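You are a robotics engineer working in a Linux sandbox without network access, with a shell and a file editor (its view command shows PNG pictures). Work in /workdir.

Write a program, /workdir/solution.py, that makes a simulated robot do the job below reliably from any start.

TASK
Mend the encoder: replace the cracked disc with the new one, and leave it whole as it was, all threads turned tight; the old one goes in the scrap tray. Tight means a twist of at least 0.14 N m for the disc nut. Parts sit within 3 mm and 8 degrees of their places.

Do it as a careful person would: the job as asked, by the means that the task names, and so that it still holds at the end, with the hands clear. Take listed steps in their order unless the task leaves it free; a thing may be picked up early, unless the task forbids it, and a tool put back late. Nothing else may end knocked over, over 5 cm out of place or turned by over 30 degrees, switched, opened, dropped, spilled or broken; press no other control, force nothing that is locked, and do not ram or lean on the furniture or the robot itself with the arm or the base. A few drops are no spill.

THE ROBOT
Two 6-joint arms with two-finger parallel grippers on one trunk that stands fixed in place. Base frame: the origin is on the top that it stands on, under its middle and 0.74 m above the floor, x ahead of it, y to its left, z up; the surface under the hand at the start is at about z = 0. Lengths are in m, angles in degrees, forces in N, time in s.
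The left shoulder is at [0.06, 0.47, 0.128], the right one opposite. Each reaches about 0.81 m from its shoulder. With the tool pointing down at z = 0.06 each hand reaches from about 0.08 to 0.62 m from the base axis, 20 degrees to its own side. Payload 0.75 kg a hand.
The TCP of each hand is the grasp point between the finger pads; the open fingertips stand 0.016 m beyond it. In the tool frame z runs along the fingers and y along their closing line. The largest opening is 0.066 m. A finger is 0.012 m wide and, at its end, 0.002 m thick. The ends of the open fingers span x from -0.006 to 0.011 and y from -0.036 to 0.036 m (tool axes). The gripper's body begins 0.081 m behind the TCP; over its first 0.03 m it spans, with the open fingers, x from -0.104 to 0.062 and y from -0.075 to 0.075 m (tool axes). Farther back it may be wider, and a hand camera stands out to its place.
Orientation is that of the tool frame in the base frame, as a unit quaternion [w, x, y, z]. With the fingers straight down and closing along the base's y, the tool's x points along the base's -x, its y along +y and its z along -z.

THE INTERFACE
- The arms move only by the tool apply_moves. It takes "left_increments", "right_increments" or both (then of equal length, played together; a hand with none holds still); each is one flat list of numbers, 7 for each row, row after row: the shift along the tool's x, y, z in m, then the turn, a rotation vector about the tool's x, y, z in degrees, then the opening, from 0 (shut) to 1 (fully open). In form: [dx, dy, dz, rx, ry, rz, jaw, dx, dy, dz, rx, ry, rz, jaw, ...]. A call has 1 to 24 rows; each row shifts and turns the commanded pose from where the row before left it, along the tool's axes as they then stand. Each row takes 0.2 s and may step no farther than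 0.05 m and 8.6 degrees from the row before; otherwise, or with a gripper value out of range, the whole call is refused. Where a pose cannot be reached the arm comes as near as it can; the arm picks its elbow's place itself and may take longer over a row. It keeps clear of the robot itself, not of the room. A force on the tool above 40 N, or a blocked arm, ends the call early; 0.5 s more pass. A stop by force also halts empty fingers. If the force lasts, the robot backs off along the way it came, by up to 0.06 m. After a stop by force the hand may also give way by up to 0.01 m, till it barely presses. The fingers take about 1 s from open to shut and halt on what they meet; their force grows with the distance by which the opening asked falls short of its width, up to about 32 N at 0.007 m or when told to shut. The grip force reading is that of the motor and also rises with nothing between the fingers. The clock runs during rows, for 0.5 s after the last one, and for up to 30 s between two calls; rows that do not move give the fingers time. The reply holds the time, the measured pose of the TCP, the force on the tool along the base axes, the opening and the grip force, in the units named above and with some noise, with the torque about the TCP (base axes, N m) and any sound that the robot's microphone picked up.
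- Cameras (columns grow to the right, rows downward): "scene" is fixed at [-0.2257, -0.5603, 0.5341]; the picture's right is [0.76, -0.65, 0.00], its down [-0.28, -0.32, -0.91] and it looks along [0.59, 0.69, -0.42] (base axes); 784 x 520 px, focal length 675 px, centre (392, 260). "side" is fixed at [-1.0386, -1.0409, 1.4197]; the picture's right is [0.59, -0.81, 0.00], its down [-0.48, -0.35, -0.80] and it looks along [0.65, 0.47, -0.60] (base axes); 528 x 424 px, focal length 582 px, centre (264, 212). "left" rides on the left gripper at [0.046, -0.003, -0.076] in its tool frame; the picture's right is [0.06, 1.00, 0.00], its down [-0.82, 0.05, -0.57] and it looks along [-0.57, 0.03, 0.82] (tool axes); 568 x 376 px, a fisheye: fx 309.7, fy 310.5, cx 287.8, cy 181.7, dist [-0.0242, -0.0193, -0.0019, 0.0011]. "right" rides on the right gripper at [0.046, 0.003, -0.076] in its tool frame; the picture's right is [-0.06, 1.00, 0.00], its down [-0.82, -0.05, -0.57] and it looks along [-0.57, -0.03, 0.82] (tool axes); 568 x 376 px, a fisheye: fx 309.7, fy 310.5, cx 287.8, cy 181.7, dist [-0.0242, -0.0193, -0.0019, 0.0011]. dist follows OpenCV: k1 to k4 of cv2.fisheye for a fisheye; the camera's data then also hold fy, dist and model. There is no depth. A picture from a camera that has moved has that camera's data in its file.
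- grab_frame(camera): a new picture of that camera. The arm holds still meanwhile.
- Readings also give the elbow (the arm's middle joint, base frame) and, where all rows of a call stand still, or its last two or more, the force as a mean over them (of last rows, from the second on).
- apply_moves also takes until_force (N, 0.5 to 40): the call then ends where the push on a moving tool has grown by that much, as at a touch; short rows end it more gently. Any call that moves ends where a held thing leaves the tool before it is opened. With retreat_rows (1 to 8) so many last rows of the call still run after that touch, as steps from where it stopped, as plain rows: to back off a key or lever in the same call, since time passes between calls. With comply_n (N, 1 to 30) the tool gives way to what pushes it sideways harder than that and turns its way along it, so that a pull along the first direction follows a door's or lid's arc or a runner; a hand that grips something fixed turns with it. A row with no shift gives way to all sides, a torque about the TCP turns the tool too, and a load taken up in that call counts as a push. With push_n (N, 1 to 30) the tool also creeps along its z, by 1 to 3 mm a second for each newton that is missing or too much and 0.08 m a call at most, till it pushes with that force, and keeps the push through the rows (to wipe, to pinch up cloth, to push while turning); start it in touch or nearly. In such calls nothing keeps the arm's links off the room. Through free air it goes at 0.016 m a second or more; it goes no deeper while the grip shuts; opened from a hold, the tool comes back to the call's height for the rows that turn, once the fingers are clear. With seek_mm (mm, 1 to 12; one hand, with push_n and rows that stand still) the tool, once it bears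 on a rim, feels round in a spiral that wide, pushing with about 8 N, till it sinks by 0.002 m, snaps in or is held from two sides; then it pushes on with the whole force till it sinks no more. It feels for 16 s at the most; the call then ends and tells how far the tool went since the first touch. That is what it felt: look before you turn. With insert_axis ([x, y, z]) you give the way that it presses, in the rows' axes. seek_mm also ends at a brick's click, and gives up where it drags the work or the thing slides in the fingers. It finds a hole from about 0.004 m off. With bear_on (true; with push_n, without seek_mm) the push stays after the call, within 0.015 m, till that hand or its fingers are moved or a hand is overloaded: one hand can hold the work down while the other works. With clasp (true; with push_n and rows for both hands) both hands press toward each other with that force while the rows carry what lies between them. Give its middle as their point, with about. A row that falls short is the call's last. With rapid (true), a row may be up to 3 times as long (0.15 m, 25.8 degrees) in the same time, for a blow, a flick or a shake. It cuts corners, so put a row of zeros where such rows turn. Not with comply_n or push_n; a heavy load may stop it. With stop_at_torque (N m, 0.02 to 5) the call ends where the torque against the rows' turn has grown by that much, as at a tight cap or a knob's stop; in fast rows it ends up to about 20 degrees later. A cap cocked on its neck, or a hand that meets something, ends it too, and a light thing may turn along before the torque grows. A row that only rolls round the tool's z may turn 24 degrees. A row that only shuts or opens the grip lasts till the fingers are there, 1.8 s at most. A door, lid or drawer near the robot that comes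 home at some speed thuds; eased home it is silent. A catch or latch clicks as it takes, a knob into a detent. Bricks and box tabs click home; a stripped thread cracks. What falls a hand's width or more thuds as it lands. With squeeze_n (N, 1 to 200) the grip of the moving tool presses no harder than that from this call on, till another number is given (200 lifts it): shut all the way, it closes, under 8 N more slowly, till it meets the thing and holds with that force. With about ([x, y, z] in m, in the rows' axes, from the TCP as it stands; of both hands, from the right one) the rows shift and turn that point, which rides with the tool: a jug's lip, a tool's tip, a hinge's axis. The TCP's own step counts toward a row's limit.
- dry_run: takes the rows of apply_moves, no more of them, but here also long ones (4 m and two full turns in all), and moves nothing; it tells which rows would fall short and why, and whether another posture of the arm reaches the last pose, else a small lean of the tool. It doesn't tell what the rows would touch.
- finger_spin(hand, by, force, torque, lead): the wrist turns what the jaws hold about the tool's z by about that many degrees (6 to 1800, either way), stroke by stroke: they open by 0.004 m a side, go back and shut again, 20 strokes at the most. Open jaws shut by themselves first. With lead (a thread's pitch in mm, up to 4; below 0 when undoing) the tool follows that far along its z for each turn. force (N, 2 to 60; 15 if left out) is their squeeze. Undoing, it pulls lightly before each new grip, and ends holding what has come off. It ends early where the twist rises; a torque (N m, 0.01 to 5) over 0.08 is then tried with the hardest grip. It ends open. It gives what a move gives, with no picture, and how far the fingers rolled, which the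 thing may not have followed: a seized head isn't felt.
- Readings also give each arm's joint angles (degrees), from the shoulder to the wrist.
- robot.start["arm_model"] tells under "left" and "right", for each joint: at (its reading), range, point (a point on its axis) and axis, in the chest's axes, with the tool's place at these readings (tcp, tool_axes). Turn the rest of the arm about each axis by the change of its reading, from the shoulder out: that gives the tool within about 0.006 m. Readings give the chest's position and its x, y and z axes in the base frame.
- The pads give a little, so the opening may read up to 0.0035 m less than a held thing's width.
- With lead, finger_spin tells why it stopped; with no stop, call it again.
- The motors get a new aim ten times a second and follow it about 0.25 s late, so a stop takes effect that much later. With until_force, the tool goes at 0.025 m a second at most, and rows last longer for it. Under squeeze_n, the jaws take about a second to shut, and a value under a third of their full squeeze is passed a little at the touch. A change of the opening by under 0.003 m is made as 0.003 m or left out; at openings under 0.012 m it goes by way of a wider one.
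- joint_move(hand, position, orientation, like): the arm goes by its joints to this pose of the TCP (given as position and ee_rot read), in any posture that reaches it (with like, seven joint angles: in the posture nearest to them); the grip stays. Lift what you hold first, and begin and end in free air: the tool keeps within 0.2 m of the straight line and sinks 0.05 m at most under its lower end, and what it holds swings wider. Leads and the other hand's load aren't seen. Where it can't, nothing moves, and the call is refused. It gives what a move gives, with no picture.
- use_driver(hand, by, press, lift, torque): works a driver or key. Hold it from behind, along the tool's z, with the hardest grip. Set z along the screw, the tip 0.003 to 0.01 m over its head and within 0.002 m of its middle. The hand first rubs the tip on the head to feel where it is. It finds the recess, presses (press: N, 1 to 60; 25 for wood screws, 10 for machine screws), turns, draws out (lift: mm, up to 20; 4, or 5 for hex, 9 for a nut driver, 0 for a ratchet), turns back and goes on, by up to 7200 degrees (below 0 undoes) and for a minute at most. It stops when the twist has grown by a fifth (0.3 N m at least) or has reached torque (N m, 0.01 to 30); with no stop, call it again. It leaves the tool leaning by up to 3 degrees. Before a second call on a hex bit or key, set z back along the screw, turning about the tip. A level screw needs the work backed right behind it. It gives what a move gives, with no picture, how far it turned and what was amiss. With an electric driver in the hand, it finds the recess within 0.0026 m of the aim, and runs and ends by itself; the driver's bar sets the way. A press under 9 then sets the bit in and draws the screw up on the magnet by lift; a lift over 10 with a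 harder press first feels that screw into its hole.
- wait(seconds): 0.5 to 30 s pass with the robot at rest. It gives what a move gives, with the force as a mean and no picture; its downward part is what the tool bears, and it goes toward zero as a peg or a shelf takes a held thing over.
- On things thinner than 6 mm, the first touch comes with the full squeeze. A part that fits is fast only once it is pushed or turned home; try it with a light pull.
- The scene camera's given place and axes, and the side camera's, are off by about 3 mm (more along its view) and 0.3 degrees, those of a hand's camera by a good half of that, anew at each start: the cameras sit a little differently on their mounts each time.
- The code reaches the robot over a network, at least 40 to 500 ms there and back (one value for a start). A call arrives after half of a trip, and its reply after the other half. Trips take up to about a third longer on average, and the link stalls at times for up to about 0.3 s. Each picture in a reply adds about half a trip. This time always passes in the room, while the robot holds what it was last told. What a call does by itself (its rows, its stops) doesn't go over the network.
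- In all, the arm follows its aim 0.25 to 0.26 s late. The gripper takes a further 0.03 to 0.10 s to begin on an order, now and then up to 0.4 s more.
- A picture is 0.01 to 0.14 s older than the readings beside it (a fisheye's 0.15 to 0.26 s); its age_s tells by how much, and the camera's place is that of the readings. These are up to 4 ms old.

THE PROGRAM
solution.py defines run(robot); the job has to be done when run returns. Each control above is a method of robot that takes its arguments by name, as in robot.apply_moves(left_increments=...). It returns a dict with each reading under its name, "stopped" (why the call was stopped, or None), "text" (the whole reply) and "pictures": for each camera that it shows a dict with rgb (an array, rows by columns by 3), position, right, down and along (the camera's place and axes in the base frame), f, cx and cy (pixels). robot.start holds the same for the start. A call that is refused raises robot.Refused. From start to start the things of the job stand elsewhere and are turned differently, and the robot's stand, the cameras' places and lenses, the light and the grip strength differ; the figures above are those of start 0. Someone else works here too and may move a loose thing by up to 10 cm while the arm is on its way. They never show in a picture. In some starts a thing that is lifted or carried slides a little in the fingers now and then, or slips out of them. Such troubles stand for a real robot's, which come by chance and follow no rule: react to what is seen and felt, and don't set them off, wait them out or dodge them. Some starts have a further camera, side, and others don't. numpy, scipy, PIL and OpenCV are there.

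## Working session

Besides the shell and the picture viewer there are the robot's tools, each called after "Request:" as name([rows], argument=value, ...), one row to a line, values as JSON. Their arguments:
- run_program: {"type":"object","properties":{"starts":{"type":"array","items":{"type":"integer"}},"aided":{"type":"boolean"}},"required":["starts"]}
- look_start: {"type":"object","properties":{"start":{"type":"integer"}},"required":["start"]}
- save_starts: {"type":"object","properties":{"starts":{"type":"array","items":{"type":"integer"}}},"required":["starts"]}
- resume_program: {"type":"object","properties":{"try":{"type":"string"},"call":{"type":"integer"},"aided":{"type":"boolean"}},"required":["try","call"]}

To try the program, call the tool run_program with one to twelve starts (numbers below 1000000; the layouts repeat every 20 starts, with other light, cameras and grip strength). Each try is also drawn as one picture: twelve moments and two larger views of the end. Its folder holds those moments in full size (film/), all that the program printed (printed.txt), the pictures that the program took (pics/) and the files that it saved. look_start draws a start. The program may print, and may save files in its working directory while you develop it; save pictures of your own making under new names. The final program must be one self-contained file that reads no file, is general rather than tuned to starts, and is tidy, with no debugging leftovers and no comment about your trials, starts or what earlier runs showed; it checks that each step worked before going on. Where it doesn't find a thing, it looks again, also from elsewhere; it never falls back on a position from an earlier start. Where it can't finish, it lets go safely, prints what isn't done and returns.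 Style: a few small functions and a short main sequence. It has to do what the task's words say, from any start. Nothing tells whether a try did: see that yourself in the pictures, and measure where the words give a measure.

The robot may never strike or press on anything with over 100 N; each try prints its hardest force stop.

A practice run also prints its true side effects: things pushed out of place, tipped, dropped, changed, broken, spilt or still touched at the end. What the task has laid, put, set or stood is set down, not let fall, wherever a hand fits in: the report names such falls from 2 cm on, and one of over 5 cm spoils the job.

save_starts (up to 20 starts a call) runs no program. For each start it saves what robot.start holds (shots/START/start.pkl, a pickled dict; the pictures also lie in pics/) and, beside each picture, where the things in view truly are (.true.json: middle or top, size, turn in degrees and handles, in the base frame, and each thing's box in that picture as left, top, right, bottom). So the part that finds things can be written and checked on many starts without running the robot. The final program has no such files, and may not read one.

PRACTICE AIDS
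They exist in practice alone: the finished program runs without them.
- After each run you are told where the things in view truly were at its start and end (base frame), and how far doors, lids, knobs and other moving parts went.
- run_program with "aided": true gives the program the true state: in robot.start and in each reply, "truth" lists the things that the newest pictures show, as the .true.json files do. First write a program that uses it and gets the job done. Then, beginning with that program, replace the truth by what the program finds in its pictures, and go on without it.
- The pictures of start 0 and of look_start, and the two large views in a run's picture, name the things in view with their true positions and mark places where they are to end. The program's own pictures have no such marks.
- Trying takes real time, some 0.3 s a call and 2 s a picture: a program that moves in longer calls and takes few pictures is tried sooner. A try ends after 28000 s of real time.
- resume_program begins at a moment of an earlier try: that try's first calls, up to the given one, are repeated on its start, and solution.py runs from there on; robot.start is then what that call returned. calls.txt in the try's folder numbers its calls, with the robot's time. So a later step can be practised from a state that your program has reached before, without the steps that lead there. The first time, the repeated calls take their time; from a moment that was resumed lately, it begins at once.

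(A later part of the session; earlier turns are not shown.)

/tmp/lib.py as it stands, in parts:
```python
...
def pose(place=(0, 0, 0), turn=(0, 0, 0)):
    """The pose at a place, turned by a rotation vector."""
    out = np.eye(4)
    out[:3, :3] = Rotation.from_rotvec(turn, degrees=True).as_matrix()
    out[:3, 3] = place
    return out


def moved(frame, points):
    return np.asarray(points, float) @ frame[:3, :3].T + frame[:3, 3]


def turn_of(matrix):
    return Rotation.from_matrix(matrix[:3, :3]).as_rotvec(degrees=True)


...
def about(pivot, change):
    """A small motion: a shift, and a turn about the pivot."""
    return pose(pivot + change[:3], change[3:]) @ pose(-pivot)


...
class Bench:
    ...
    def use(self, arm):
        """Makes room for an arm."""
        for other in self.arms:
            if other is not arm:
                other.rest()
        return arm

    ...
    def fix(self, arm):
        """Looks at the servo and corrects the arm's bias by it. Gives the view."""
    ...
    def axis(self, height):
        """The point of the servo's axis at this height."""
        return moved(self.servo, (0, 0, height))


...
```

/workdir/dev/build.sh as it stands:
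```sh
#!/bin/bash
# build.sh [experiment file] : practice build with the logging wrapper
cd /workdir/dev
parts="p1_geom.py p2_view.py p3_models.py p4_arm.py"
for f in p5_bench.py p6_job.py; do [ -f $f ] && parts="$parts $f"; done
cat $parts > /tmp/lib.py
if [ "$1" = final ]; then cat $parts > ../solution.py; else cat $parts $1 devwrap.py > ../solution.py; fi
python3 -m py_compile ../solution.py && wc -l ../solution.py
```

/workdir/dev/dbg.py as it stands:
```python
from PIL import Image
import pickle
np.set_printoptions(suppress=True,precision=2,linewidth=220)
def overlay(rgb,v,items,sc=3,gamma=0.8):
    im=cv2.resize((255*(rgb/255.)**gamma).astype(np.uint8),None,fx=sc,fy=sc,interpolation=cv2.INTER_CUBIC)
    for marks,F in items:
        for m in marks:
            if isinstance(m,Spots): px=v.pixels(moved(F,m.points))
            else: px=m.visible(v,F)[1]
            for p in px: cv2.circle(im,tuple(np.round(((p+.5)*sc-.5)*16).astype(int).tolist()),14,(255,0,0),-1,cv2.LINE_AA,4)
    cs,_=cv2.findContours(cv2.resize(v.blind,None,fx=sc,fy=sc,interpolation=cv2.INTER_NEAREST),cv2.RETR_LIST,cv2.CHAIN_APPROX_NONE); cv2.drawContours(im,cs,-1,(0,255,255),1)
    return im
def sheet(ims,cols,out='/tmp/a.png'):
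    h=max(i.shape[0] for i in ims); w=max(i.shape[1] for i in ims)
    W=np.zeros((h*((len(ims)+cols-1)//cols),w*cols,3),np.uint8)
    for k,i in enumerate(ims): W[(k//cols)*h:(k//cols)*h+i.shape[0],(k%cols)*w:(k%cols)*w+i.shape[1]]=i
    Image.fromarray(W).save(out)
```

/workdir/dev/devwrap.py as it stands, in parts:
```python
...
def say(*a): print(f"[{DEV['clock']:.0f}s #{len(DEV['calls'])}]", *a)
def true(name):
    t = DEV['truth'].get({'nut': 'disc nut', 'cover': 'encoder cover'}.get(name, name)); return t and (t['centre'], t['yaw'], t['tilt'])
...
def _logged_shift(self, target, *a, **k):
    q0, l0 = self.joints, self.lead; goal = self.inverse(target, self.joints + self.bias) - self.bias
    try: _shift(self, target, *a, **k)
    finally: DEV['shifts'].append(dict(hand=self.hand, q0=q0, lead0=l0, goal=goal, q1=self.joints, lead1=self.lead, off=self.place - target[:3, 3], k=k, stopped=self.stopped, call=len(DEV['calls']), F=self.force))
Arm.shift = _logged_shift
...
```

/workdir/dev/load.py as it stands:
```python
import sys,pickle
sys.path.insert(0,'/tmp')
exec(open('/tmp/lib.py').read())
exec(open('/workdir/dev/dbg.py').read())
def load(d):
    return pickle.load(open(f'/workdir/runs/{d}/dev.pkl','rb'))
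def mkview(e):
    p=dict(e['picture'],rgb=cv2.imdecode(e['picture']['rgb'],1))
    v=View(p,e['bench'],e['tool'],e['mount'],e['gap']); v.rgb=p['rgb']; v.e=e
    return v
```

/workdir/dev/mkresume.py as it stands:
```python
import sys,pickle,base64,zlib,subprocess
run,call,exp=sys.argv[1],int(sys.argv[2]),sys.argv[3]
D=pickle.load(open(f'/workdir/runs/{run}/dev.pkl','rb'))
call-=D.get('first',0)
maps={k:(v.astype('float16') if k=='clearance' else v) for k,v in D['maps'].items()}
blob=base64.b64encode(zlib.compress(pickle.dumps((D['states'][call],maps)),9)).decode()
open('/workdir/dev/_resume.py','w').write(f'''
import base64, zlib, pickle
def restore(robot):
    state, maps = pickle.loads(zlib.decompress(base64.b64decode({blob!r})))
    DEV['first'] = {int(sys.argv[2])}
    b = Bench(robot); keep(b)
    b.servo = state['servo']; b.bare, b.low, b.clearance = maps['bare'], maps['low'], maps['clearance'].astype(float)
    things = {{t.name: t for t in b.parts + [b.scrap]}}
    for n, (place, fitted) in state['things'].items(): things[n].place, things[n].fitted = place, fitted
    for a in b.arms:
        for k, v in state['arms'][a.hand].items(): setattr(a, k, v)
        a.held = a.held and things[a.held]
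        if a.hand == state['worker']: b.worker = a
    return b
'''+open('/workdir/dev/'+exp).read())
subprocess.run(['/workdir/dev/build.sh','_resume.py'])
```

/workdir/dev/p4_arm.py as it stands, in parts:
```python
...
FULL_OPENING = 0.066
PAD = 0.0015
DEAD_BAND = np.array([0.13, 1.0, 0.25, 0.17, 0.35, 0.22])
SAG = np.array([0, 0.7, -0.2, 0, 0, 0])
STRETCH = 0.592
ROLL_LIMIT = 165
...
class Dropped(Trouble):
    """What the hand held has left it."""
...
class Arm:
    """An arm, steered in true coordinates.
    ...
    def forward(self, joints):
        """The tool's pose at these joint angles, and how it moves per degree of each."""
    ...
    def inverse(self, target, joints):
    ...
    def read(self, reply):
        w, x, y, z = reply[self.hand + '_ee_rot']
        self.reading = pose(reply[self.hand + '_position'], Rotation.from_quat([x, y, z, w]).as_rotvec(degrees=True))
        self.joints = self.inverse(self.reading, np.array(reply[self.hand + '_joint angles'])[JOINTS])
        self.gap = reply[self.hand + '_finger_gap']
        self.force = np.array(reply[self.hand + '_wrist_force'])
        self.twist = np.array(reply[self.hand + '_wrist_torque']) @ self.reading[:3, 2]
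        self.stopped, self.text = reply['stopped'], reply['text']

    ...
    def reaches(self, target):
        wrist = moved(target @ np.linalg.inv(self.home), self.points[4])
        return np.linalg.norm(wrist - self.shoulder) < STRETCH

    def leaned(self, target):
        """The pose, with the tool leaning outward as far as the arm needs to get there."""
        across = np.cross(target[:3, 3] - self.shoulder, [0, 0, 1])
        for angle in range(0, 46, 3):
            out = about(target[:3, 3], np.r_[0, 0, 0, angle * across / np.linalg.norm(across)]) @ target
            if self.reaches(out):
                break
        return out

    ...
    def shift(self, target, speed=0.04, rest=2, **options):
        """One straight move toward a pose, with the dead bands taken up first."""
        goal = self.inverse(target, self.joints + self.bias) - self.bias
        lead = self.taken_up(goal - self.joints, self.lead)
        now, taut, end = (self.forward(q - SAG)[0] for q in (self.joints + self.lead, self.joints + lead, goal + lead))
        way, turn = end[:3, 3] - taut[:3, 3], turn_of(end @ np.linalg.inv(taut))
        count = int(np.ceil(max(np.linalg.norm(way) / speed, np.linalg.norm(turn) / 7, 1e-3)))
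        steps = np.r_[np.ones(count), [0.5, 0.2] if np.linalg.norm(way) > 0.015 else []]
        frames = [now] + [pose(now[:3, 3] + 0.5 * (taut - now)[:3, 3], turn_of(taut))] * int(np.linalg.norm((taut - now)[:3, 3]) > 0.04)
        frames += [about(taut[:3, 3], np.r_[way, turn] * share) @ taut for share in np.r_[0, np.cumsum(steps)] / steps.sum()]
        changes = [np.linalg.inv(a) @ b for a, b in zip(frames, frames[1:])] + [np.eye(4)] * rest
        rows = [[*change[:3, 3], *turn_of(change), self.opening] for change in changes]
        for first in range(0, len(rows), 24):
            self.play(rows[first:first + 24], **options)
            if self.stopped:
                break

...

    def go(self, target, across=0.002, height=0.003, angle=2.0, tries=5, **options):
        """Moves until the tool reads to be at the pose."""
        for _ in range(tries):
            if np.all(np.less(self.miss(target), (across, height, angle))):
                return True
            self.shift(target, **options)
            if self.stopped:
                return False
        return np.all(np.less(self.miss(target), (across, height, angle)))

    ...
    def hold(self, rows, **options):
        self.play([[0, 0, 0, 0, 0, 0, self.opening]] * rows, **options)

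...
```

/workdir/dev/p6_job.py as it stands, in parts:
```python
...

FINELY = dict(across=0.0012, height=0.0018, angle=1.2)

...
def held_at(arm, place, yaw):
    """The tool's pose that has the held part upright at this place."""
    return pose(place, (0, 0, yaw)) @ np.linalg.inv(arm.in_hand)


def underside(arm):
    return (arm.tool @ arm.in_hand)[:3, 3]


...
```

View /tmp/a.png

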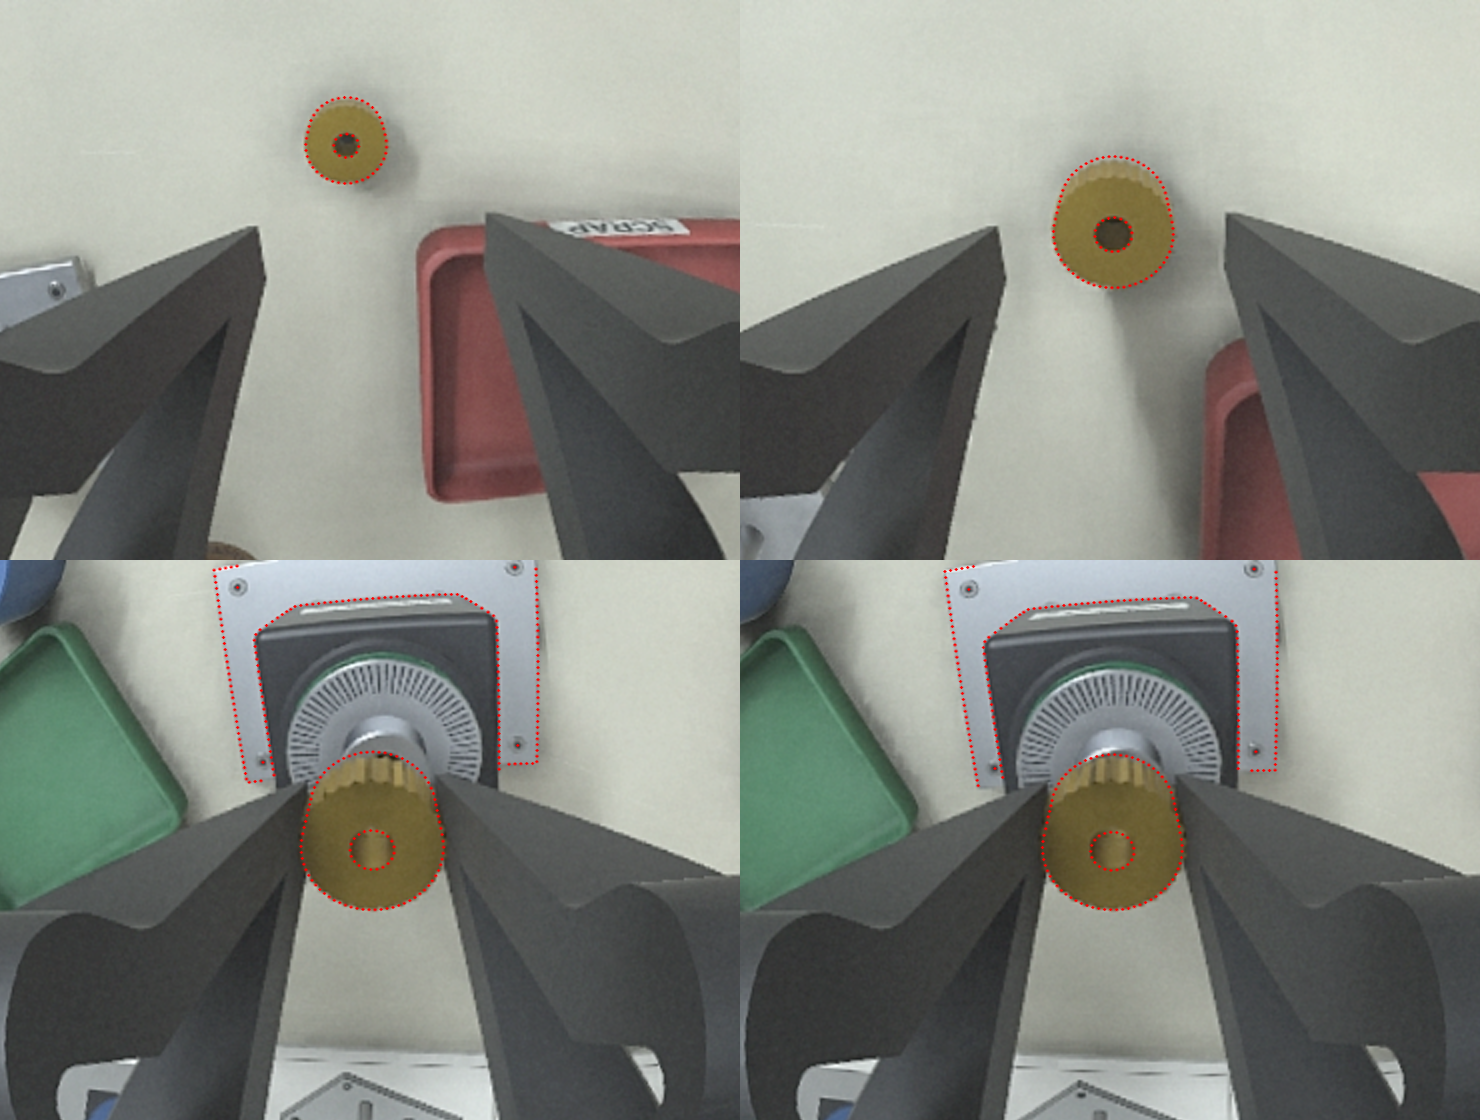

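```bash
cd /workdir/dev; cat > jt.py <<'E'
exec(open('/workdir/dev/load.py').read())
np.set_printoptions(suppress=True,precision=2,linewidth=250,sign=' ',floatmode='fixed')
D=load(sys.argv[1]); a,b=int(sys.argv[2]),int(sys.argv[3])
class R: start=D['start']
arms={h:Arm(R,h) for h in ('right','left')}
for n,(name,kw,r) in enumerate(D['calls'],1):
    if name!='apply_moves': continue
    h='right' if 'right_increments' in kw else 'left'; A=arms[h]; q0=A.joints; A.read(r)
    st=D['states'].get(n)
    if a<=n<=b: print(n,'dq',A.joints-q0,'lead',st and st['arms'][h]['lead'],'pos',A.reading[:3,3]*1000,'F',A.force,{k:v for k,v in kw.items() if 'incr' not in k})
E
python3 jt.py 018_start0 22 41; echo; python3 jt.py 015_start0 2 11;  echo; python3 jt.py 016_start0 23 45
```

```text
22 dq [-13.64 -17.41  26.48   0.22   3.17 -13.68] lead [ 0.12  0.21 -0.07 -0.17  0.35  0.20] pos [279.50 -66.70 206.60] F [ 5.60  9.30  1.80] {}
23 dq [ 0.14  0.08  5.98 -0.89 -6.11  0.19] lead [ 0.13  1.00  0.20  0.16 -0.21  0.22] pos [281.40 -67.20 174.90] F [-0.10  1.50  2.50] {}
24 dq [ 0.07  1.12  0.27  0.49  0.43  0.41] lead [ 0.13  1.00 -0.12  0.01  0.07  0.03] pos [278.60 -67.70 164.40] F [-1.90 -3.50  0.40] {}
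26 dq [ 0.08  0.08  1.17 -0.21 -1.87 -0.03] lead [ 0.13  0.87  0.25 -0.12 -0.24 -0.22] pos [279.50 -66.00 157.70] F [ 0.60  1.80  3.20] {}
27 dq [ 0.11 -0.14  0.34 -0.21  0.20 -0.44] lead [ 0.08 -0.99 -0.08  0.15  0.27  0.14] pos [278.40 -67.80 157.10] F [ 5.20  8.80  1.50] {}
28 dq [-0.03 -0.02 -0.10  0.26 -0.13  0.40] lead [ 0.07 -0.95 -0.25  0.17 -0.31  0.19] pos [278.20 -66.80 157.70] F [-1.40 -1.50 -3.80] {}
30 dq [ 0.02 -0.08  0.61  0.05 -1.65  0.09] lead [ 0.07 -1.00  0.25  0.17 -0.35  0.22] pos [279.30 -63.70 155.20] F [ 4.10  7.80  2.80] {'push_n': 3}
31 dq [-0.03 -0.25  1.11 -0.00 -1.37 -0.07] lead [ 0.07 -1.00  0.25  0.17 -0.35 -0.22] pos [279.50 -63.70 151.50] F [ 3.90  5.90  8.30] {'push_n': 3}
32 dq [ 0.04 -0.04  0.06 -0.11 -0.07  0.06] lead [ 0.07 -1.00  0.25 -0.17 -0.35  0.22] pos [279.50 -63.70 151.50] F [ 1.80  5.30  3.90] {'push_n': 3}
33 dq [-0.02 -0.07  0.11  0.05 -0.14 -0.03] lead [ 0.07 -1.00  0.25 -0.17 -0.35  0.22] pos [279.50 -63.70 151.50] F [ 1.20  4.40  4.70] {'push_n': 3}
34 dq [-0.00 -0.18  0.28 -0.00 -0.35  0.13] lead [ 0.07 -1.00  0.25 -0.17 -0.35  0.22] pos [279.50 -63.70 151.50] F [ 1.80  2.80  4.70] {'push_n': 3}
35 dq [ -0.07  -0.24   0.41  -0.05  -0.23 101.66] lead [ 0.13 -1.00  0.25 -0.16 -0.35  0.22] pos [279.60 -65.10 151.30] F [ 4.40  6.50  7.90] {'stop_at_torque': 0.1}
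36 dq [-0.02  0.00  0.28  0.19 -0.10  0.37] lead [ 0.13 -1.00 -0.03 -0.17 -0.25 -0.15] pos [278.80 -65.60 149.80] F [ 3.20  5.00  1.90] {}
37 dq [   0.30   -0.03    0.33   -0.09   -0.30 -328.57] lead [-0.07 -0.97 -0.25 -0.11  0.05 -0.22] pos [276.70 -64.90 148.30] F [ 2.80  5.50  3.50] {}
38 dq [-0.06  1.70 -0.95 -0.46  2.44 -0.55] lead [-0.13 -0.17 -0.25  0.04 -0.05  0.22] pos [276.80 -69.40 139.70] F [-4.10 -8.70 -2.40] {}
39 dq [-0.04 -0.00 -0.19  0.14 -0.37  0.20] lead [-0.13 -1.00 -0.25  0.17 -0.35  0.22] pos [277.60 -67.50 140.60] F [ 1.00  1.70 -3.30] {}
40 dq [-0.18 -1.05 -0.06  0.44  0.00 -0.03] lead [ 0.03 -1.00 -0.22 -0.17 -0.35  0.22] pos [277.50 -67.60 149.20] F [-0.30  1.30 -4.10] {}
41 dq [-0.03 -0.13 -0.04 -0.15 -0.00 -0.01] lead [ 0.05 -0.87 -0.18 -0.02 -0.35  0.22] pos [278.20 -67.80 150.50] F [ 1.20  0.60 -2.90] {'squeeze_n': 200}

2 dq [ 17.75  22.78 -31.29  -0.61   8.64  17.62] lead [-0.04  0.51  0.25  0.02 -0.32  0.22] pos [280.70 -65.10 198.30] F [-3.80 -9.80 -4.50] {}
3 dq [ 0.10  0.09  5.11 -0.21 -5.80  0.31] lead [-0.13 -1.00  0.25  0.17 -0.35 -0.05] pos [281.60 -63.10 170.90] F [ 2.60  4.90  0.80] {}
5 dq [-0.07 -0.84  3.64 -0.44 -3.25  0.34] lead [ 0.13 -1.00  0.25 -0.17 -0.33  0.21] pos [281.80 -67.10 158.80] F [ 5.00  9.30  2.50] {}
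6 dq [ 0.44 -0.04  0.02 -0.62 -0.00  0.17] lead [ 0.02 -1.00  0.24  0.17 -0.30  0.04] pos [280.60 -66.40 159.20] F [ 5.50  9.30  2.30] {}
8 dq [ 0.02 -0.18  1.52  0.08 -1.80  0.05] lead [ 0.00 -0.82 -0.25  0.09  0.35 -0.01] pos [280.10 -66.20 152.70] F [ 4.50  7.00  1.30] {'push_n': 4}
9 dq [-0.05 -0.09  1.40 -0.03 -1.83 -0.01] lead [ 0.05 -0.73 -0.25  0.12  0.35 -0.00] pos [280.60 -66.00 146.20] F [ 2.60  7.10  2.20] {'push_n': 4}
10 dq [-0.11  0.10  1.34  0.08 -1.65  0.03] lead [ 0.13 -0.83 -0.25  0.04  0.35 -0.03] pos [281.00 -66.30 138.50] F [ 1.10  4.90  2.90] {'push_n': 4}
11 dq [ 0.03 -0.03  1.02  0.02 -1.35  0.13] lead [ 0.10 -0.80 -0.25  0.01  0.35 -0.16] pos [280.70 -66.00 133.50] F [ 0.00  3.90  9.90] {'push_n': 4}

23 dq [-13.87 -17.13  25.76   0.78   3.48 -14.13] lead [ 0.13  0.07  0.25 -0.17  0.35  0.22] pos [281.50 -65.80 208.00] F [  4.40  10.20   2.80] {}
24 dq [ 0.25 -0.01  6.67 -1.05 -6.66  0.45] lead [ 0.13  1.00  0.01 -0.05  0.18  0.22] pos [282.80 -66.70 173.40] F [ 1.30  2.00  3.00] {}
25 dq [ 0.24  1.13 -0.02  0.08  0.49  0.03] lead [ 0.10  1.00 -0.25  0.17  0.35  0.22] pos [280.50 -66.40 164.40] F [-3.20 -7.40 -2.20] {}
27 dq [-1.44  1.21 -0.34  3.04  0.68 -1.24] lead [-0.13  1.00 -0.25  0.17  0.35 -0.22] pos [281.10 -67.40 156.00] F [-5.60 -7.20 -3.10] {}
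28 dq [-0.07  0.42 -0.41  0.04  0.14 -0.07] lead [-0.06  0.81 -0.11  0.17  0.28 -0.22] pos [282.10 -66.40 154.70] F [-3.90 -7.10 -2.50] {}
30 dq [-0.84  0.85 -1.27  1.87  1.48 -1.45] lead [-0.05  0.70  0.10  0.11  0.11  0.18] pos [282.50 -66.30 154.50] F [-3.80 -7.30 -2.60] {}
31 dq [ 0.10 -0.03  0.00  0.07 -0.33 -0.02] lead [ 0.11 -1.00  0.25 -0.02 -0.26  0.22] pos [282.10 -64.80 154.70] F [ 4.20  5.50  0.00] {}
32 dq [ 0.04  0.04 -0.15 -0.37  0.55  0.53] lead [ 0.04 -1.00  0.25  0.07 -0.11  0.11] pos [282.30 -66.40 155.20] F [ 6.30  9.00  0.10] {}
34 dq [-1.20  0.55 -0.58  2.55  1.72 -1.21] lead [-0.06  1.00 -0.25  0.05  0.00 -0.22] pos [281.30 -69.60 154.30] F [-5.80 -7.30 -3.50] {}
35 dq [ 0.04  0.52 -0.60 -0.29 -0.34 -0.30] lead [ 0.13  0.83 -0.11 -0.01 -0.35 -0.00] pos [283.80 -66.70 153.00] F [-3.50 -8.50 -3.30] {}
36 dq [ 0.11 -0.09  0.13  0.38 -0.23  0.19] lead [ 0.06 -1.00  0.25 -0.05 -0.13  0.22] pos [282.00 -65.40 153.10] F [ 4.10  6.80  1.10] {}
37 dq [-0.09 -0.01 -0.11 -0.39  0.55  0.30] lead [-0.12 -1.00  0.25 -0.01  0.02 -0.06] pos [283.00 -67.70 153.80] F [ 4.40  6.70  0.00] {}
38 dq [ 0.00 -0.17  0.11  0.19 -0.50 -0.02] lead [-0.11 -0.90  0.25  0.14 -0.18 -0.22] pos [283.00 -66.30 154.50] F [  5.00  10.40   0.70] {}
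40 dq [-0.68  0.64 -0.45  1.22  1.30 -0.94] lead [-0.10  1.00 -0.25  0.17  0.26 -0.11] pos [282.90 -68.90 152.20] F [-5.00 -7.20 -2.80] {}
41 dq [-0.00  0.11 -0.33  0.14 -0.23 -0.01] lead [-0.08  0.99 -0.18  0.17 -0.21  0.22] pos [283.60 -66.80 152.90] F [-4.40 -7.60 -2.10] {}
42 dq [-0.05  0.06 -0.04  0.17  0.36  0.07] lead [-0.00  0.92  0.25  0.00  0.14  0.22] pos [282.90 -67.60 152.80] F [-1.70 -2.20  0.70] {}
43 dq [ 0.05 -0.06  1.59 -0.07 -1.84 -0.09] lead [-0.00  0.92  0.25 -0.17 -0.35 -0.22] pos [282.80 -67.50 144.90] F [  4.00   3.90  12.80] {'push_n': 3}
44 dq [ 0.00  0.00  0.00  0.00  0.00  0.00] lead [-0.00  0.92  0.25 -0.17 -0.35 -0.22] pos [282.80 -67.50 144.90] F [  4.20   2.80  11.10] {'push_n': 3}
45 dq [ 0.00  0.00  0.00  0.00  0.00  0.00] lead [-0.00  0.92  0.25 -0.17 -0.35 -0.22] pos [282.80 -67.50 144.90] F [  3.80   3.00  10.50] {'push_n': 3}
```

```bash
cd /workdir/dev; cat > tq.py <<'E'
exec(open('/workdir/dev/load.py').read())
import matplotlib; matplotlib.use('Agg'); import matplotlib.pyplot as plt
np.set_printoptions(suppress=True,precision=2,linewidth=250,sign=' ',floatmode='fixed')
X=[];Y=[];M=[]
for run in sys.argv[1:]:
    D=load(run)
    class R: start=D['start']
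    arms={h:Arm(R,h) for h in ('right','left')}
    cmd={}
    for n,(name,kw,r) in enumerate(D['calls'],1):
        if name!='apply_moves': continue
        h='right' if 'right_increments' in kw else 'left'; A=arms[h]; q0=A.joints
        if h not in cmd: cmd[h]=A.reading.copy()
        for row in np.reshape(kw[h+'_increments'],(-1,7)): cmd[h]=cmd[h]@pose(row[:3],row[3:6])
        A.read(r)
        if r['stopped'] or 'push_n' in kw: cmd[h]=A.reading.copy(); print('reset',n,r['stopped']); 
        J=A.forward(A.joints)[1]*180/np.pi
        tau=J.T@np.r_[r.get(h+'_mean force',A.force),r[h+'_wrist_torque']]
        lead=A.inverse(cmd[h],A.joints)-A.joints
        st=D['states'].get(n)
        if h=='right': X.append(lead);Y.append(tau);M.append(st['arms'][h]['lead'] if st else lead*np.nan)
X,Y,M=map(np.array,(X,Y,M))
fig,ax=plt.subplots(3,6,figsize=(20,10))
for j in range(6):
    ax[0,j].scatter(X[:,j],Y[:,j],c=range(len(X)),s=10); ax[1,j].scatter(M[:,j],Y[:,j],c=range(len(X)),s=10); ax[2,j].plot(X[:,j]); ax[2,j].plot(M[:,j])
plt.tight_layout(); plt.savefig('/tmp/a.png',dpi=75)
E
python3 tq.py 014_start0
```

```text
Traceback (most recent call last):
  File "/workdir/dev/tq.py", line 2, in <module>
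    import matplotlib; matplotlib.use('Agg'); import matplotlib.pyplot as plt
    ^^^^^^^^^^^^^^^^^
ModuleNotFoundError: No module named 'matplotlib'
```

View /tmp/a.png

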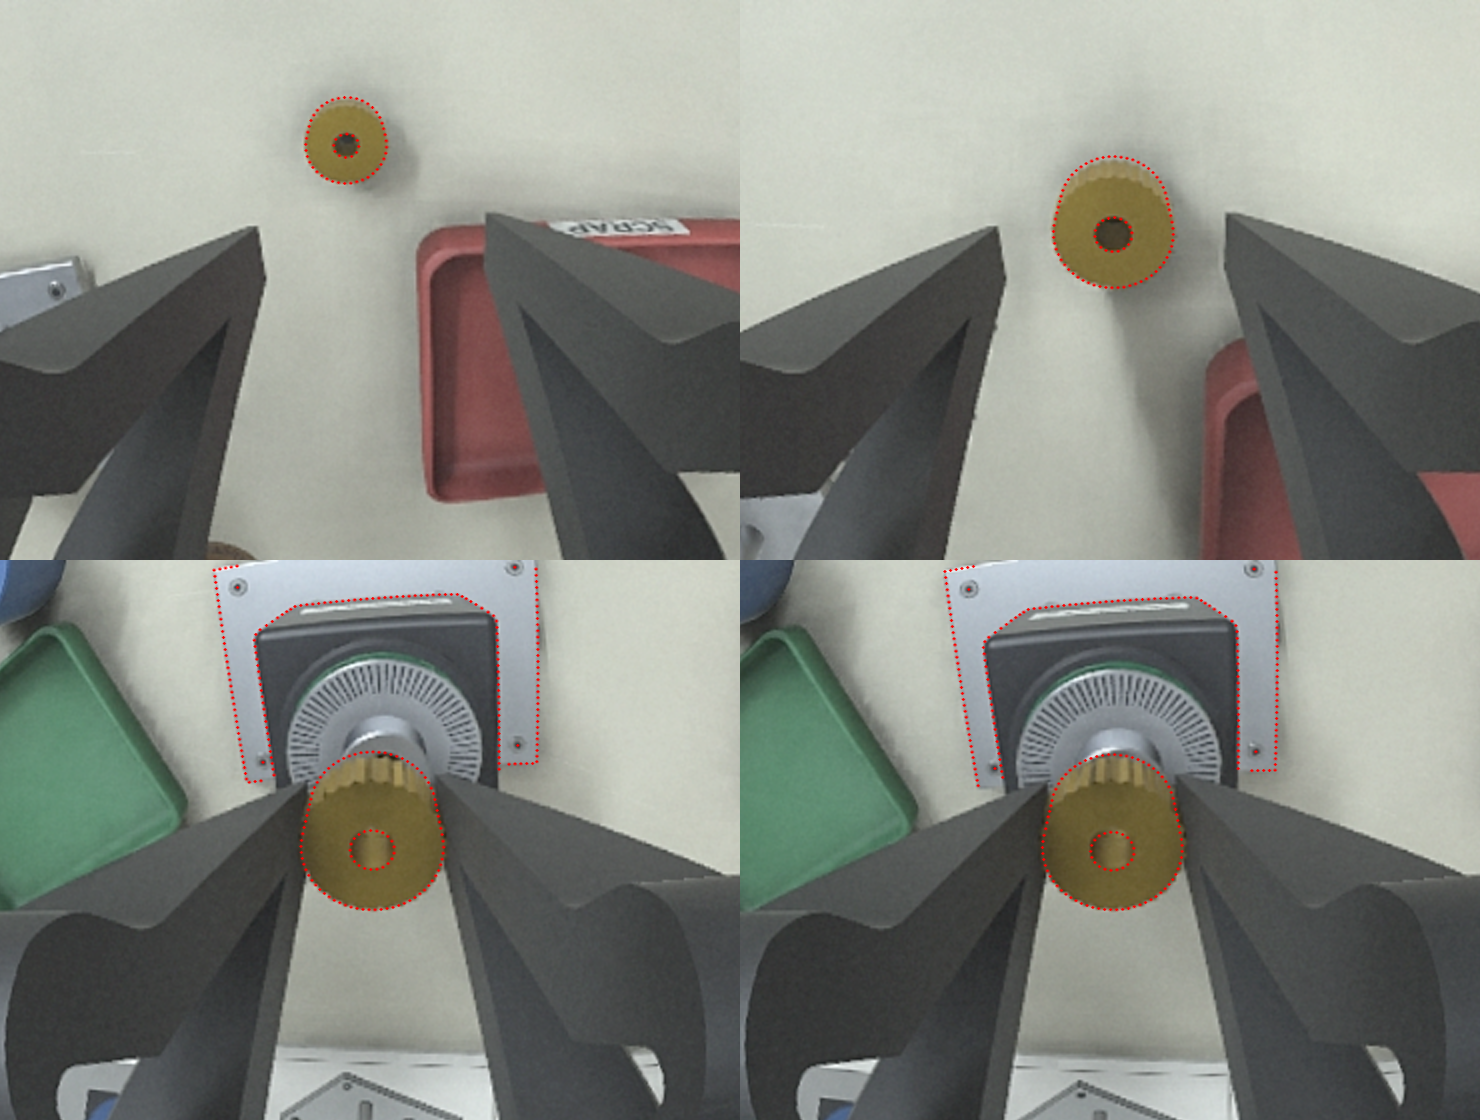

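```bash
cd /workdir/dev; cat > plot.py <<'E'
import cv2,numpy as np
def panel(series,title='',size=(260,260),lines=False):
    im=np.full((size[1],size[0],3),255,np.uint8)
    xs=np.concatenate([np.asarray(s[0],float) for s in series]); ys=np.concatenate([np.asarray(s[1],float) for s in series])
    x0,x1=np.nanmin(xs),np.nanmax(xs)+1e-9; y0,y1=np.nanmin(ys),np.nanmax(ys)+1e-9
    f=lambda x,y:(int(10+(x-x0)/(x1-x0)*(size[0]-20)),int(size[1]-25-(y-y0)/(y1-y0)*(size[1]-50)))
    if x0<0<x1: cv2.line(im,f(0,y0),f(0,y1),(200,200,200))
    if y0<0<y1: cv2.line(im,f(x0,0),f(x1,0),(200,200,200))
    for (x,y),c in zip(series,[(200,0,0),(0,0,220),(0,150,0),(0,0,0)]):
        p=[f(a,b) for a,b in zip(x,y) if np.isfinite(a+b)]
        for q in p: cv2.circle(im,q,2,c,-1)
        if lines: cv2.polylines(im,[np.array(p)],False,c)
    cv2.putText(im,f'{title} y[{y0:.2f},{y1:.2f}]',(4,14),0,.45,(0,0,0)); cv2.putText(im,f'x[{x0:.2f},{x1:.2f}]',(4,size[1]-6),0,.45,(0,0,0))
    cv2.rectangle(im,(0,0),(size[0]-1,size[1]-1),(0,0,0)); return im
def grid(rows): cv2.imwrite('/tmp/a.png',np.vstack([np.hstack(r) for r in rows]))
E
python3 - <<'E'
s=open('/workdir/dev/tq.py').read()
s=s.replace("import matplotlib; matplotlib.use('Agg'); import matplotlib.pyplot as plt","from plot import *")
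s=s[:s.index("fig,ax")]+"n=np.arange(len(X)); grid([[panel([(X[:,j],Y[:,j])],f'tau{j} v cmd') for j in range(6)],[panel([(M[:,j],Y[:,j])],f'tau{j} v tracked') for j in range(6)],[panel([(n,X[:,j]),(n,M[:,j])],f'lead{j}') for j in range(6)]])\n"
open('/workdir/dev/tq.py','w').write(s)
E
python3 tq.py 014_start0
```

```text
reset 27 stopped in row 8 (right hand): the force on the tool changed by as much as was asked; the commanded pose now lies on the row's line, as far along as the tool got
reset 101 stopped in row 8 (right hand): the force on the tool changed by as much as was asked; the commanded pose now lies on the row's line, as far along as the tool got
reset 120 stopped in row 4 (right hand): the force on the tool changed by as much as was asked; the commanded pose now lies on the row's line, as far along as the tool got
```

View /tmp/a.png

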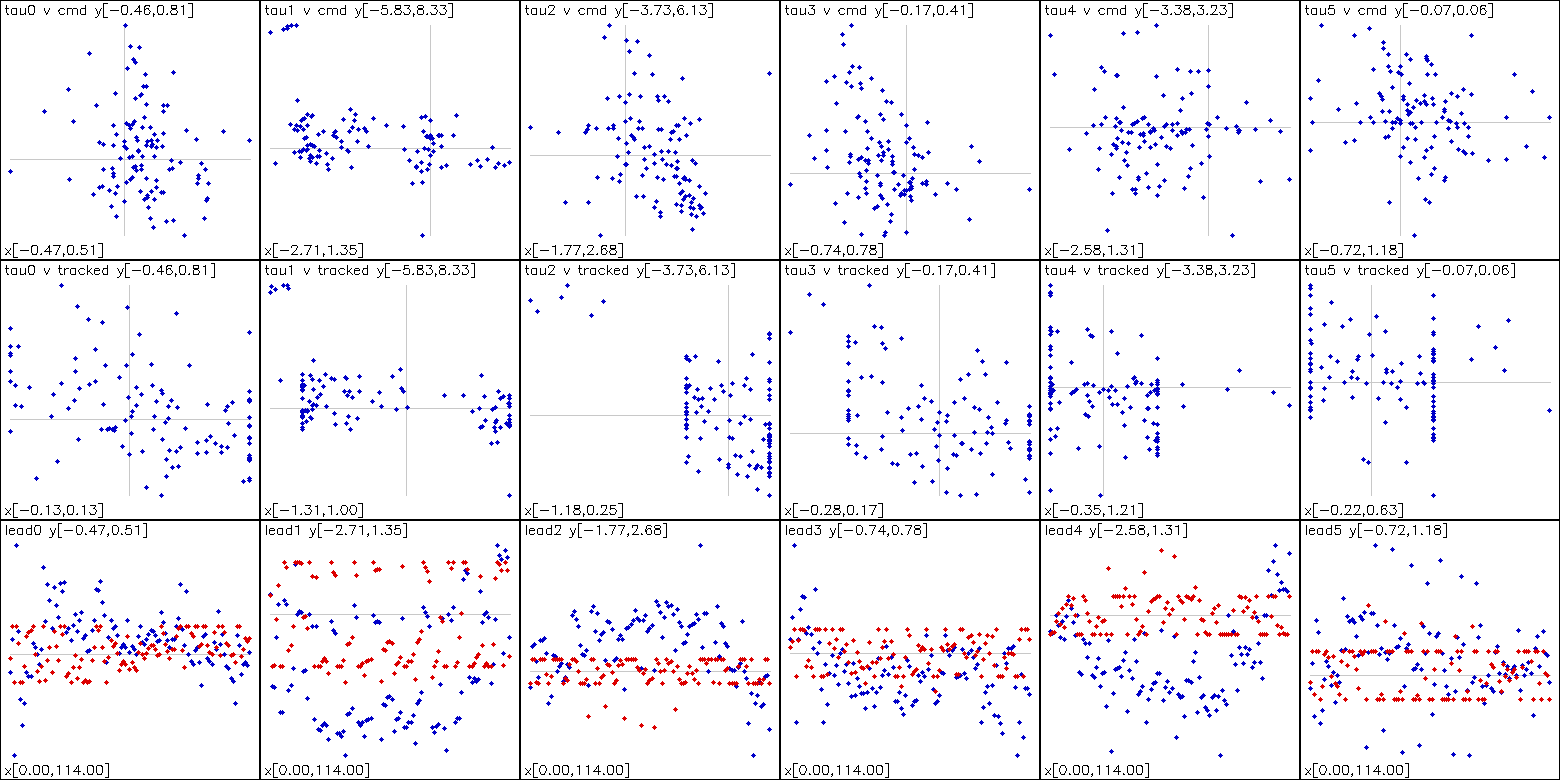

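```bash
cd /workdir/dev; python3 - <<'E'
s=open('p4_arm.py').read()
old=s[s.index("    def leaned(self"):s.index("    def go(self")]
new='''    def lean(self, target, angle):
        """The pose, with the fingers leaning outward about their tips."""
        across = np.cross(target[:3, 3] - self.shoulder, [0, 0, 1])
        return about(moved(target, TIPS), np.r_[0, 0, 0, angle * across / np.linalg.norm(across)]) @ target

    def leaned(self, target):
        """The pose, leaning as far as the arm needs to get there."""
        return self.lean(target, next((a for a in range(0, 45, 3) if self.reaches(self.lean(target, a))), 45))

    def aim(self, target):
        """The joints' readings for a pose. The stiff shoulder stays put where a slight lean makes up for it."""
        goal = self.inverse(target, self.joints + self.bias) - self.bias
        change = self.inverse(self.lean(target, 1), goal + self.bias) - self.bias - goal
        angle = (self.joints[1] - goal[1]) / change[1]
        return goal + angle * change if abs(angle) < SLIGHT_LEAN else goal

    @staticmethod
    def taken_up(motion, lead):
        return np.where(np.abs(motion) > 0.06, np.sign(motion) * DEAD_BAND, lead * [1, 0, 1, 1, 1, 1])

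    def play(self, rows, free=True, **options):
        """Runs rows of six increments and an opening, and notes how far the command then leads."""
        frame, before = self.forward(self.joints + self.lead - SAG)[0], self.reading
        flat = [float(value) for row in rows for value in (*row[:6], np.clip(row[6] / FULL_OPENING, 0, 1))]
        self.read(self.robot.apply_moves(**{self.hand + '_increments': flat}, **options))
        for row in rows:
            frame = frame @ pose(row[:3], row[3:6])
        if 'push_n' in options:
            frame = pose(self.reading[:3, 3] - before[:3, 3]) @ frame
        self.lead = self.inverse(frame, self.joints) - self.joints + SAG
        if 'measured one' in (self.stopped or ''):
            self.lead = SAG.copy()
        elif free or self.stopped:
            self.lead = self.lead.clip(-DEAD_BAND, DEAD_BAND)
        if self.held and self.gap < self.held.width - 0.006:
            part, self.held = self.held, None
            raise Dropped(f'the {part.name} slipped out of the fingers')

    def shift(self, target, speed=0.04, rest=2, **options):
        """One straight move toward a pose, with the dead bands taken up first."""
        goal = self.aim(target)
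        lead = self.taken_up(goal - self.joints, self.lead)
        now, taut, end = (self.forward(q - SAG)[0] for q in (self.joints + self.lead, self.joints + lead, goal + lead))
        way, turn = end[:3, 3] - taut[:3, 3], turn_of(end @ np.linalg.inv(taut))
        count = int(np.ceil(max(np.linalg.norm(way) / speed, np.linalg.norm(turn) / 7, 1e-3)))
        steps = np.r_[np.ones(count), [0.5, 0.2] if np.linalg.norm(way) > 0.015 else []]
        frames = [now] + [pose(now[:3, 3] + 0.5 * (taut - now)[:3, 3], turn_of(taut))] * int(np.linalg.norm((taut - now)[:3, 3]) > 0.04)
        frames += [about(taut[:3, 3], np.r_[way, turn] * share) @ taut for share in np.r_[0, np.cumsum(steps)] / steps.sum()]
        changes = [np.linalg.inv(a) @ b for a, b in zip(frames, frames[1:])] + [np.eye(4)] * rest
        rows = [[*change[:3, 3], *turn_of(change), self.opening] for change in changes]
        for first in range(0, len(rows), 24):
            self.play(rows[first:first + 24], **options)
            if self.stopped:
                break

    def miss(self, target):
        """How far the fingertips are from a pose: across, in height, and in angle."""
        off = moved(self.tool, TIPS) - moved(target, TIPS)
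        return np.hypot(*off[:2]), abs(off[2]), np.linalg.norm(turn_of(target @ np.linalg.inv(self.tool)))

'''
s=s.replace(old,new).replace("PAD = 0.0015\n","PAD = 0.0015\nTIPS = (PAD, 0, 0.016)\nSLIGHT_LEAN = 1.6\n")
s=s.replace("angle=2.0, tries=5","angle=2.2, tries=5")
open('p4_arm.py','w').write(s)
s=open('p6_job.py').read()
s=s.replace("FINELY = dict(across=0.0012, height=0.0018, angle=1.2)","FINELY = dict(across=0.0012, height=0.0018)")
open('p6_job.py','w').write(s)
E
sed -i 's/goal = self.inverse(target, self.joints + self.bias) - self.bias$/goal = self.aim(target)/; s/off=self.place - target\[:3, 3\]/off=moved(self.tool,TIPS)-moved(target,TIPS)/' devwrap.py; grep -n "goal =" devwrap.py
cat > e15.py <<'E'
def run(robot):
    b = restore(robot); arm = b.worker; nut=b.nut
    rng=np.random.default_rng(1)
    def off(t): return (moved(arm.tool,TIPS)-moved(t,TIPS))*1000
    arm.in_hand[:3,3]=[0.001,0,0.0189]
    T=lambda h,d=(0,0): held_at(arm,b.axis(h)+[*d,0],0)
    arm.go(T(0.150))
    for k in range(8):
        t=T(0.150,rng.uniform(-.002,.002,2)); arm.shift(t); say('up  ',off(t),'%.1f'%arm.miss(t)[2],arm.lead)
        t=T(0.144); arm.shift(t); say('down',off(t),'%.1f'%arm.miss(t)[2],arm.lead)
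    for k in range(12):
        t=T(0.146+rng.uniform(-.001,.001),rng.uniform(-.002,.002,2)); arm.shift(t); say('side',off(t),'%.1f'%arm.miss(t)[2],arm.lead)
    arm.shift(T(0.148)); arm.shift(T(0.143,(0.003,0)))
    b.fix(arm); say(true('nut'),underside(arm)*1000-b.axis(0)*1000)
    arm.shift(T(0.139,(0.003,0))); say(underside(arm)*1000-b.axis(0)*1000)
    arm.hold(8,push_n=6,seek_mm=5); say(arm.text,underside(arm)*1000-b.axis(0)*1000)
    b.fix(arm); say(true('nut'),underside(arm)*1000-b.axis(0)*1000)
E
python3 mkresume.py 018_start0 175 e15.py; sed -n 170,178p /workdir/runs/018_start0/calls.txt
```

```text
37:    q0, l0 = self.joints, self.lead; goal = self.aim(target)
1063 ../solution.py
170 278.1 s apply_moves
171 278.1 s grab_frame
172 279.6 s apply_moves
173 281.0 s apply_moves
174 282.4 s apply_moves
175 282.5 s grab_frame
176 284.2 s apply_moves
177 285.8 s apply_moves
178 287.3 s apply_moves
```

Request:
resume_program(try="018_start0", call=175, aided=true)

```text
start 0: the program ran to its end; ended at 339 s after 35 calls; force stops 0; side effects: en nut is still touched; picture: runs/019_start0/film.png
truly, at the start (base frame, m): new disc middle [0.305, -0.232, 0.011], turned -68.0 degrees; encoder cover middle [0.275, -0.07, 0.123], turned -90.0 degrees; scrap top [0.285, 0.16, 0.004], turned -90.0 degrees; spares tray middle [0.305, -0.232, 0.01], turned -68.0 degrees; scrap tray middle [0.285, 0.16, 0.01], turned -90.0 degrees; leaflet middle [0.575, -0.102, 0.133], turned -97.0 degrees
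truly, at the end (base frame, m): new disc middle [0.275, -0.07, 0.12], turned -68.0 degrees; disc nut middle [0.286, -0.065, 0.134], turned 103.0 degrees; encoder cover middle [0.202, -0.22, 0.023], turned -90.0 degrees; cracked disc middle [0.396, 0.0, 0.007], turned -57.0 degrees; scrap top [0.285, 0.16, 0.004], turned -90.0 degrees; spares tray middle [0.305, -0.232, 0.01], turned -68.0 degrees; scrap tray middle [0.285, 0.16, 0.01], turned -90.0 degrees; leaflet middle [0.575, -0.102, 0.133], turned -97.0 degrees
  0.22]
[307s #18] side [-0.74 -2.5  -1.42] 0.9 [ 0.03  0.03 -0.08  0.17  0.05  0.1 ]
[309s #19] side [ 0.87 -0.68 -1.36] 0.2 [-0.06  0.06 -0.25  0.17 -0.01 -0.19]
[310s #20] side [ 0.04  0.75 -1.58] 1.1 [ 0.13  0.03 -0.25  0.05  0.22  0.2 ]
[312s #21] side [0.75 0.43 1.05] 0.1 [ 0.13 -0.06  0.04 -0.17  0.23  0.16]
[313s #22] side [1.7  2.17 2.44] 1.2 [-0.06  0.06  0.25 -0.17 -0.03 -0.16]
[314s #23] side [ 0.02 -0.69  0.64] 0.4 [ 0.13  0.04  0.25 -0.08  0.12  0.2 ]
[316s #24] side [-0.26 -0.25 -0.64] 0.1 [-0.13 -0.03 -0.25  0.17  0.35 -0.22]
[317s #25] side [ 0.03  0.27 -0.34] 0.3 [ 0.12  0.   -0.25  0.16  0.35  0.22]
[318s #26] side [-1.17  0.31 -0.02] 0.5 [ 0.1  -0.03 -0.22 -0.11 -0.35  0.22]
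[320s #27] side [ 0.32  1.08 -0.33] 0.7 [ 0.1   0.05  0.12 -0.17  0.09  0.2 ]
[321s #28] side [-0.46 -1.    0.09] 0.3 [ 0.09  0.01 -0.24 -0.13  0.05 -0.22]
[322s #29] side [0.04 0.43 0.98] 0.7 [-0.   -0.06  0.03  0.12 -0.35  0.07]
[325s #32]    servo 0 [1. 1. 1.] [280.96 -63.07 129.82] [-0.05 -0.07  0.81]
[325s #32] ([0.278, -0.068, 0.149], 104.0, 2) [  3.91   2.7  142.91]
[327s #33] [  4.51   2.07 139.53]
[339s #34]   # 34 stopped in row 8 (right hand): it sank and bears again, or is held from two sides; the commanded pose is now the measured one
[339s #34] clock: 339.4
left_position: [0.2464, 0.3254, 0.2809]
left_ee_rot: [0.003, 0.031, 0.999, -0.009]
left_wrist_force: [-0.2, 0.2, -0.3]
left_mean force: [0.12, -0.02, -0.05]
left_wrist_torque: [0.03, -0.02, -0.04]
left_finger_gap: 0.0659
left_grasp_force: 0.0
left_joint angles: [37.3, -23.0, 0.0, 102.8, 0.6, 99.3, 33.7]
left_elbow: [0.0098, 0.5079, 0.427]
right_position: [0.2901, -0.0615, 0.1435]
right_ee_rot: [0.045, -0.009, 0.999, 0.009]
right_wrist_force: [2.4, 3.7, 5.2]
right_mean force: [0.81, 1.38, 8.19]
right_wrist_torque: [-0.2, 0.1, 0.0]
right_finger_gap: 0.0203
right_grasp_force: 31.6
right_joint angles: [62.3, 20.4, 0.0, 78.3, -4.0, 77.9, 61.9]
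right_elbow: [0.135, -0.3281, 0.388]
right joints allow a turn about the tool's z of: [110.0, -230.0]
the right tool went since the first touch: [0.0071, 0.003, -0.0078]
chest position: [-0.0001, -0.0, 0.128]
chest axes: [[1.0, 0.0, 0.0], [0.0, 1.0, 0.0], [0.0, 0.0, 1.0]]
stopped in row 8 (right hand): it sank and bears again, or is held from two sides; the commanded pose is now the measured one [ 11.79   5.61 125.73]
[339s #35]    servo 1 [0.99 1.   1.  ] [281.76 -62.96 129.75] [0.   0.16 0.69]
[339s #35] ([0.286, -0.065, 0.134], 103.0, 15) [ 11.12   5.64 126.01]
```

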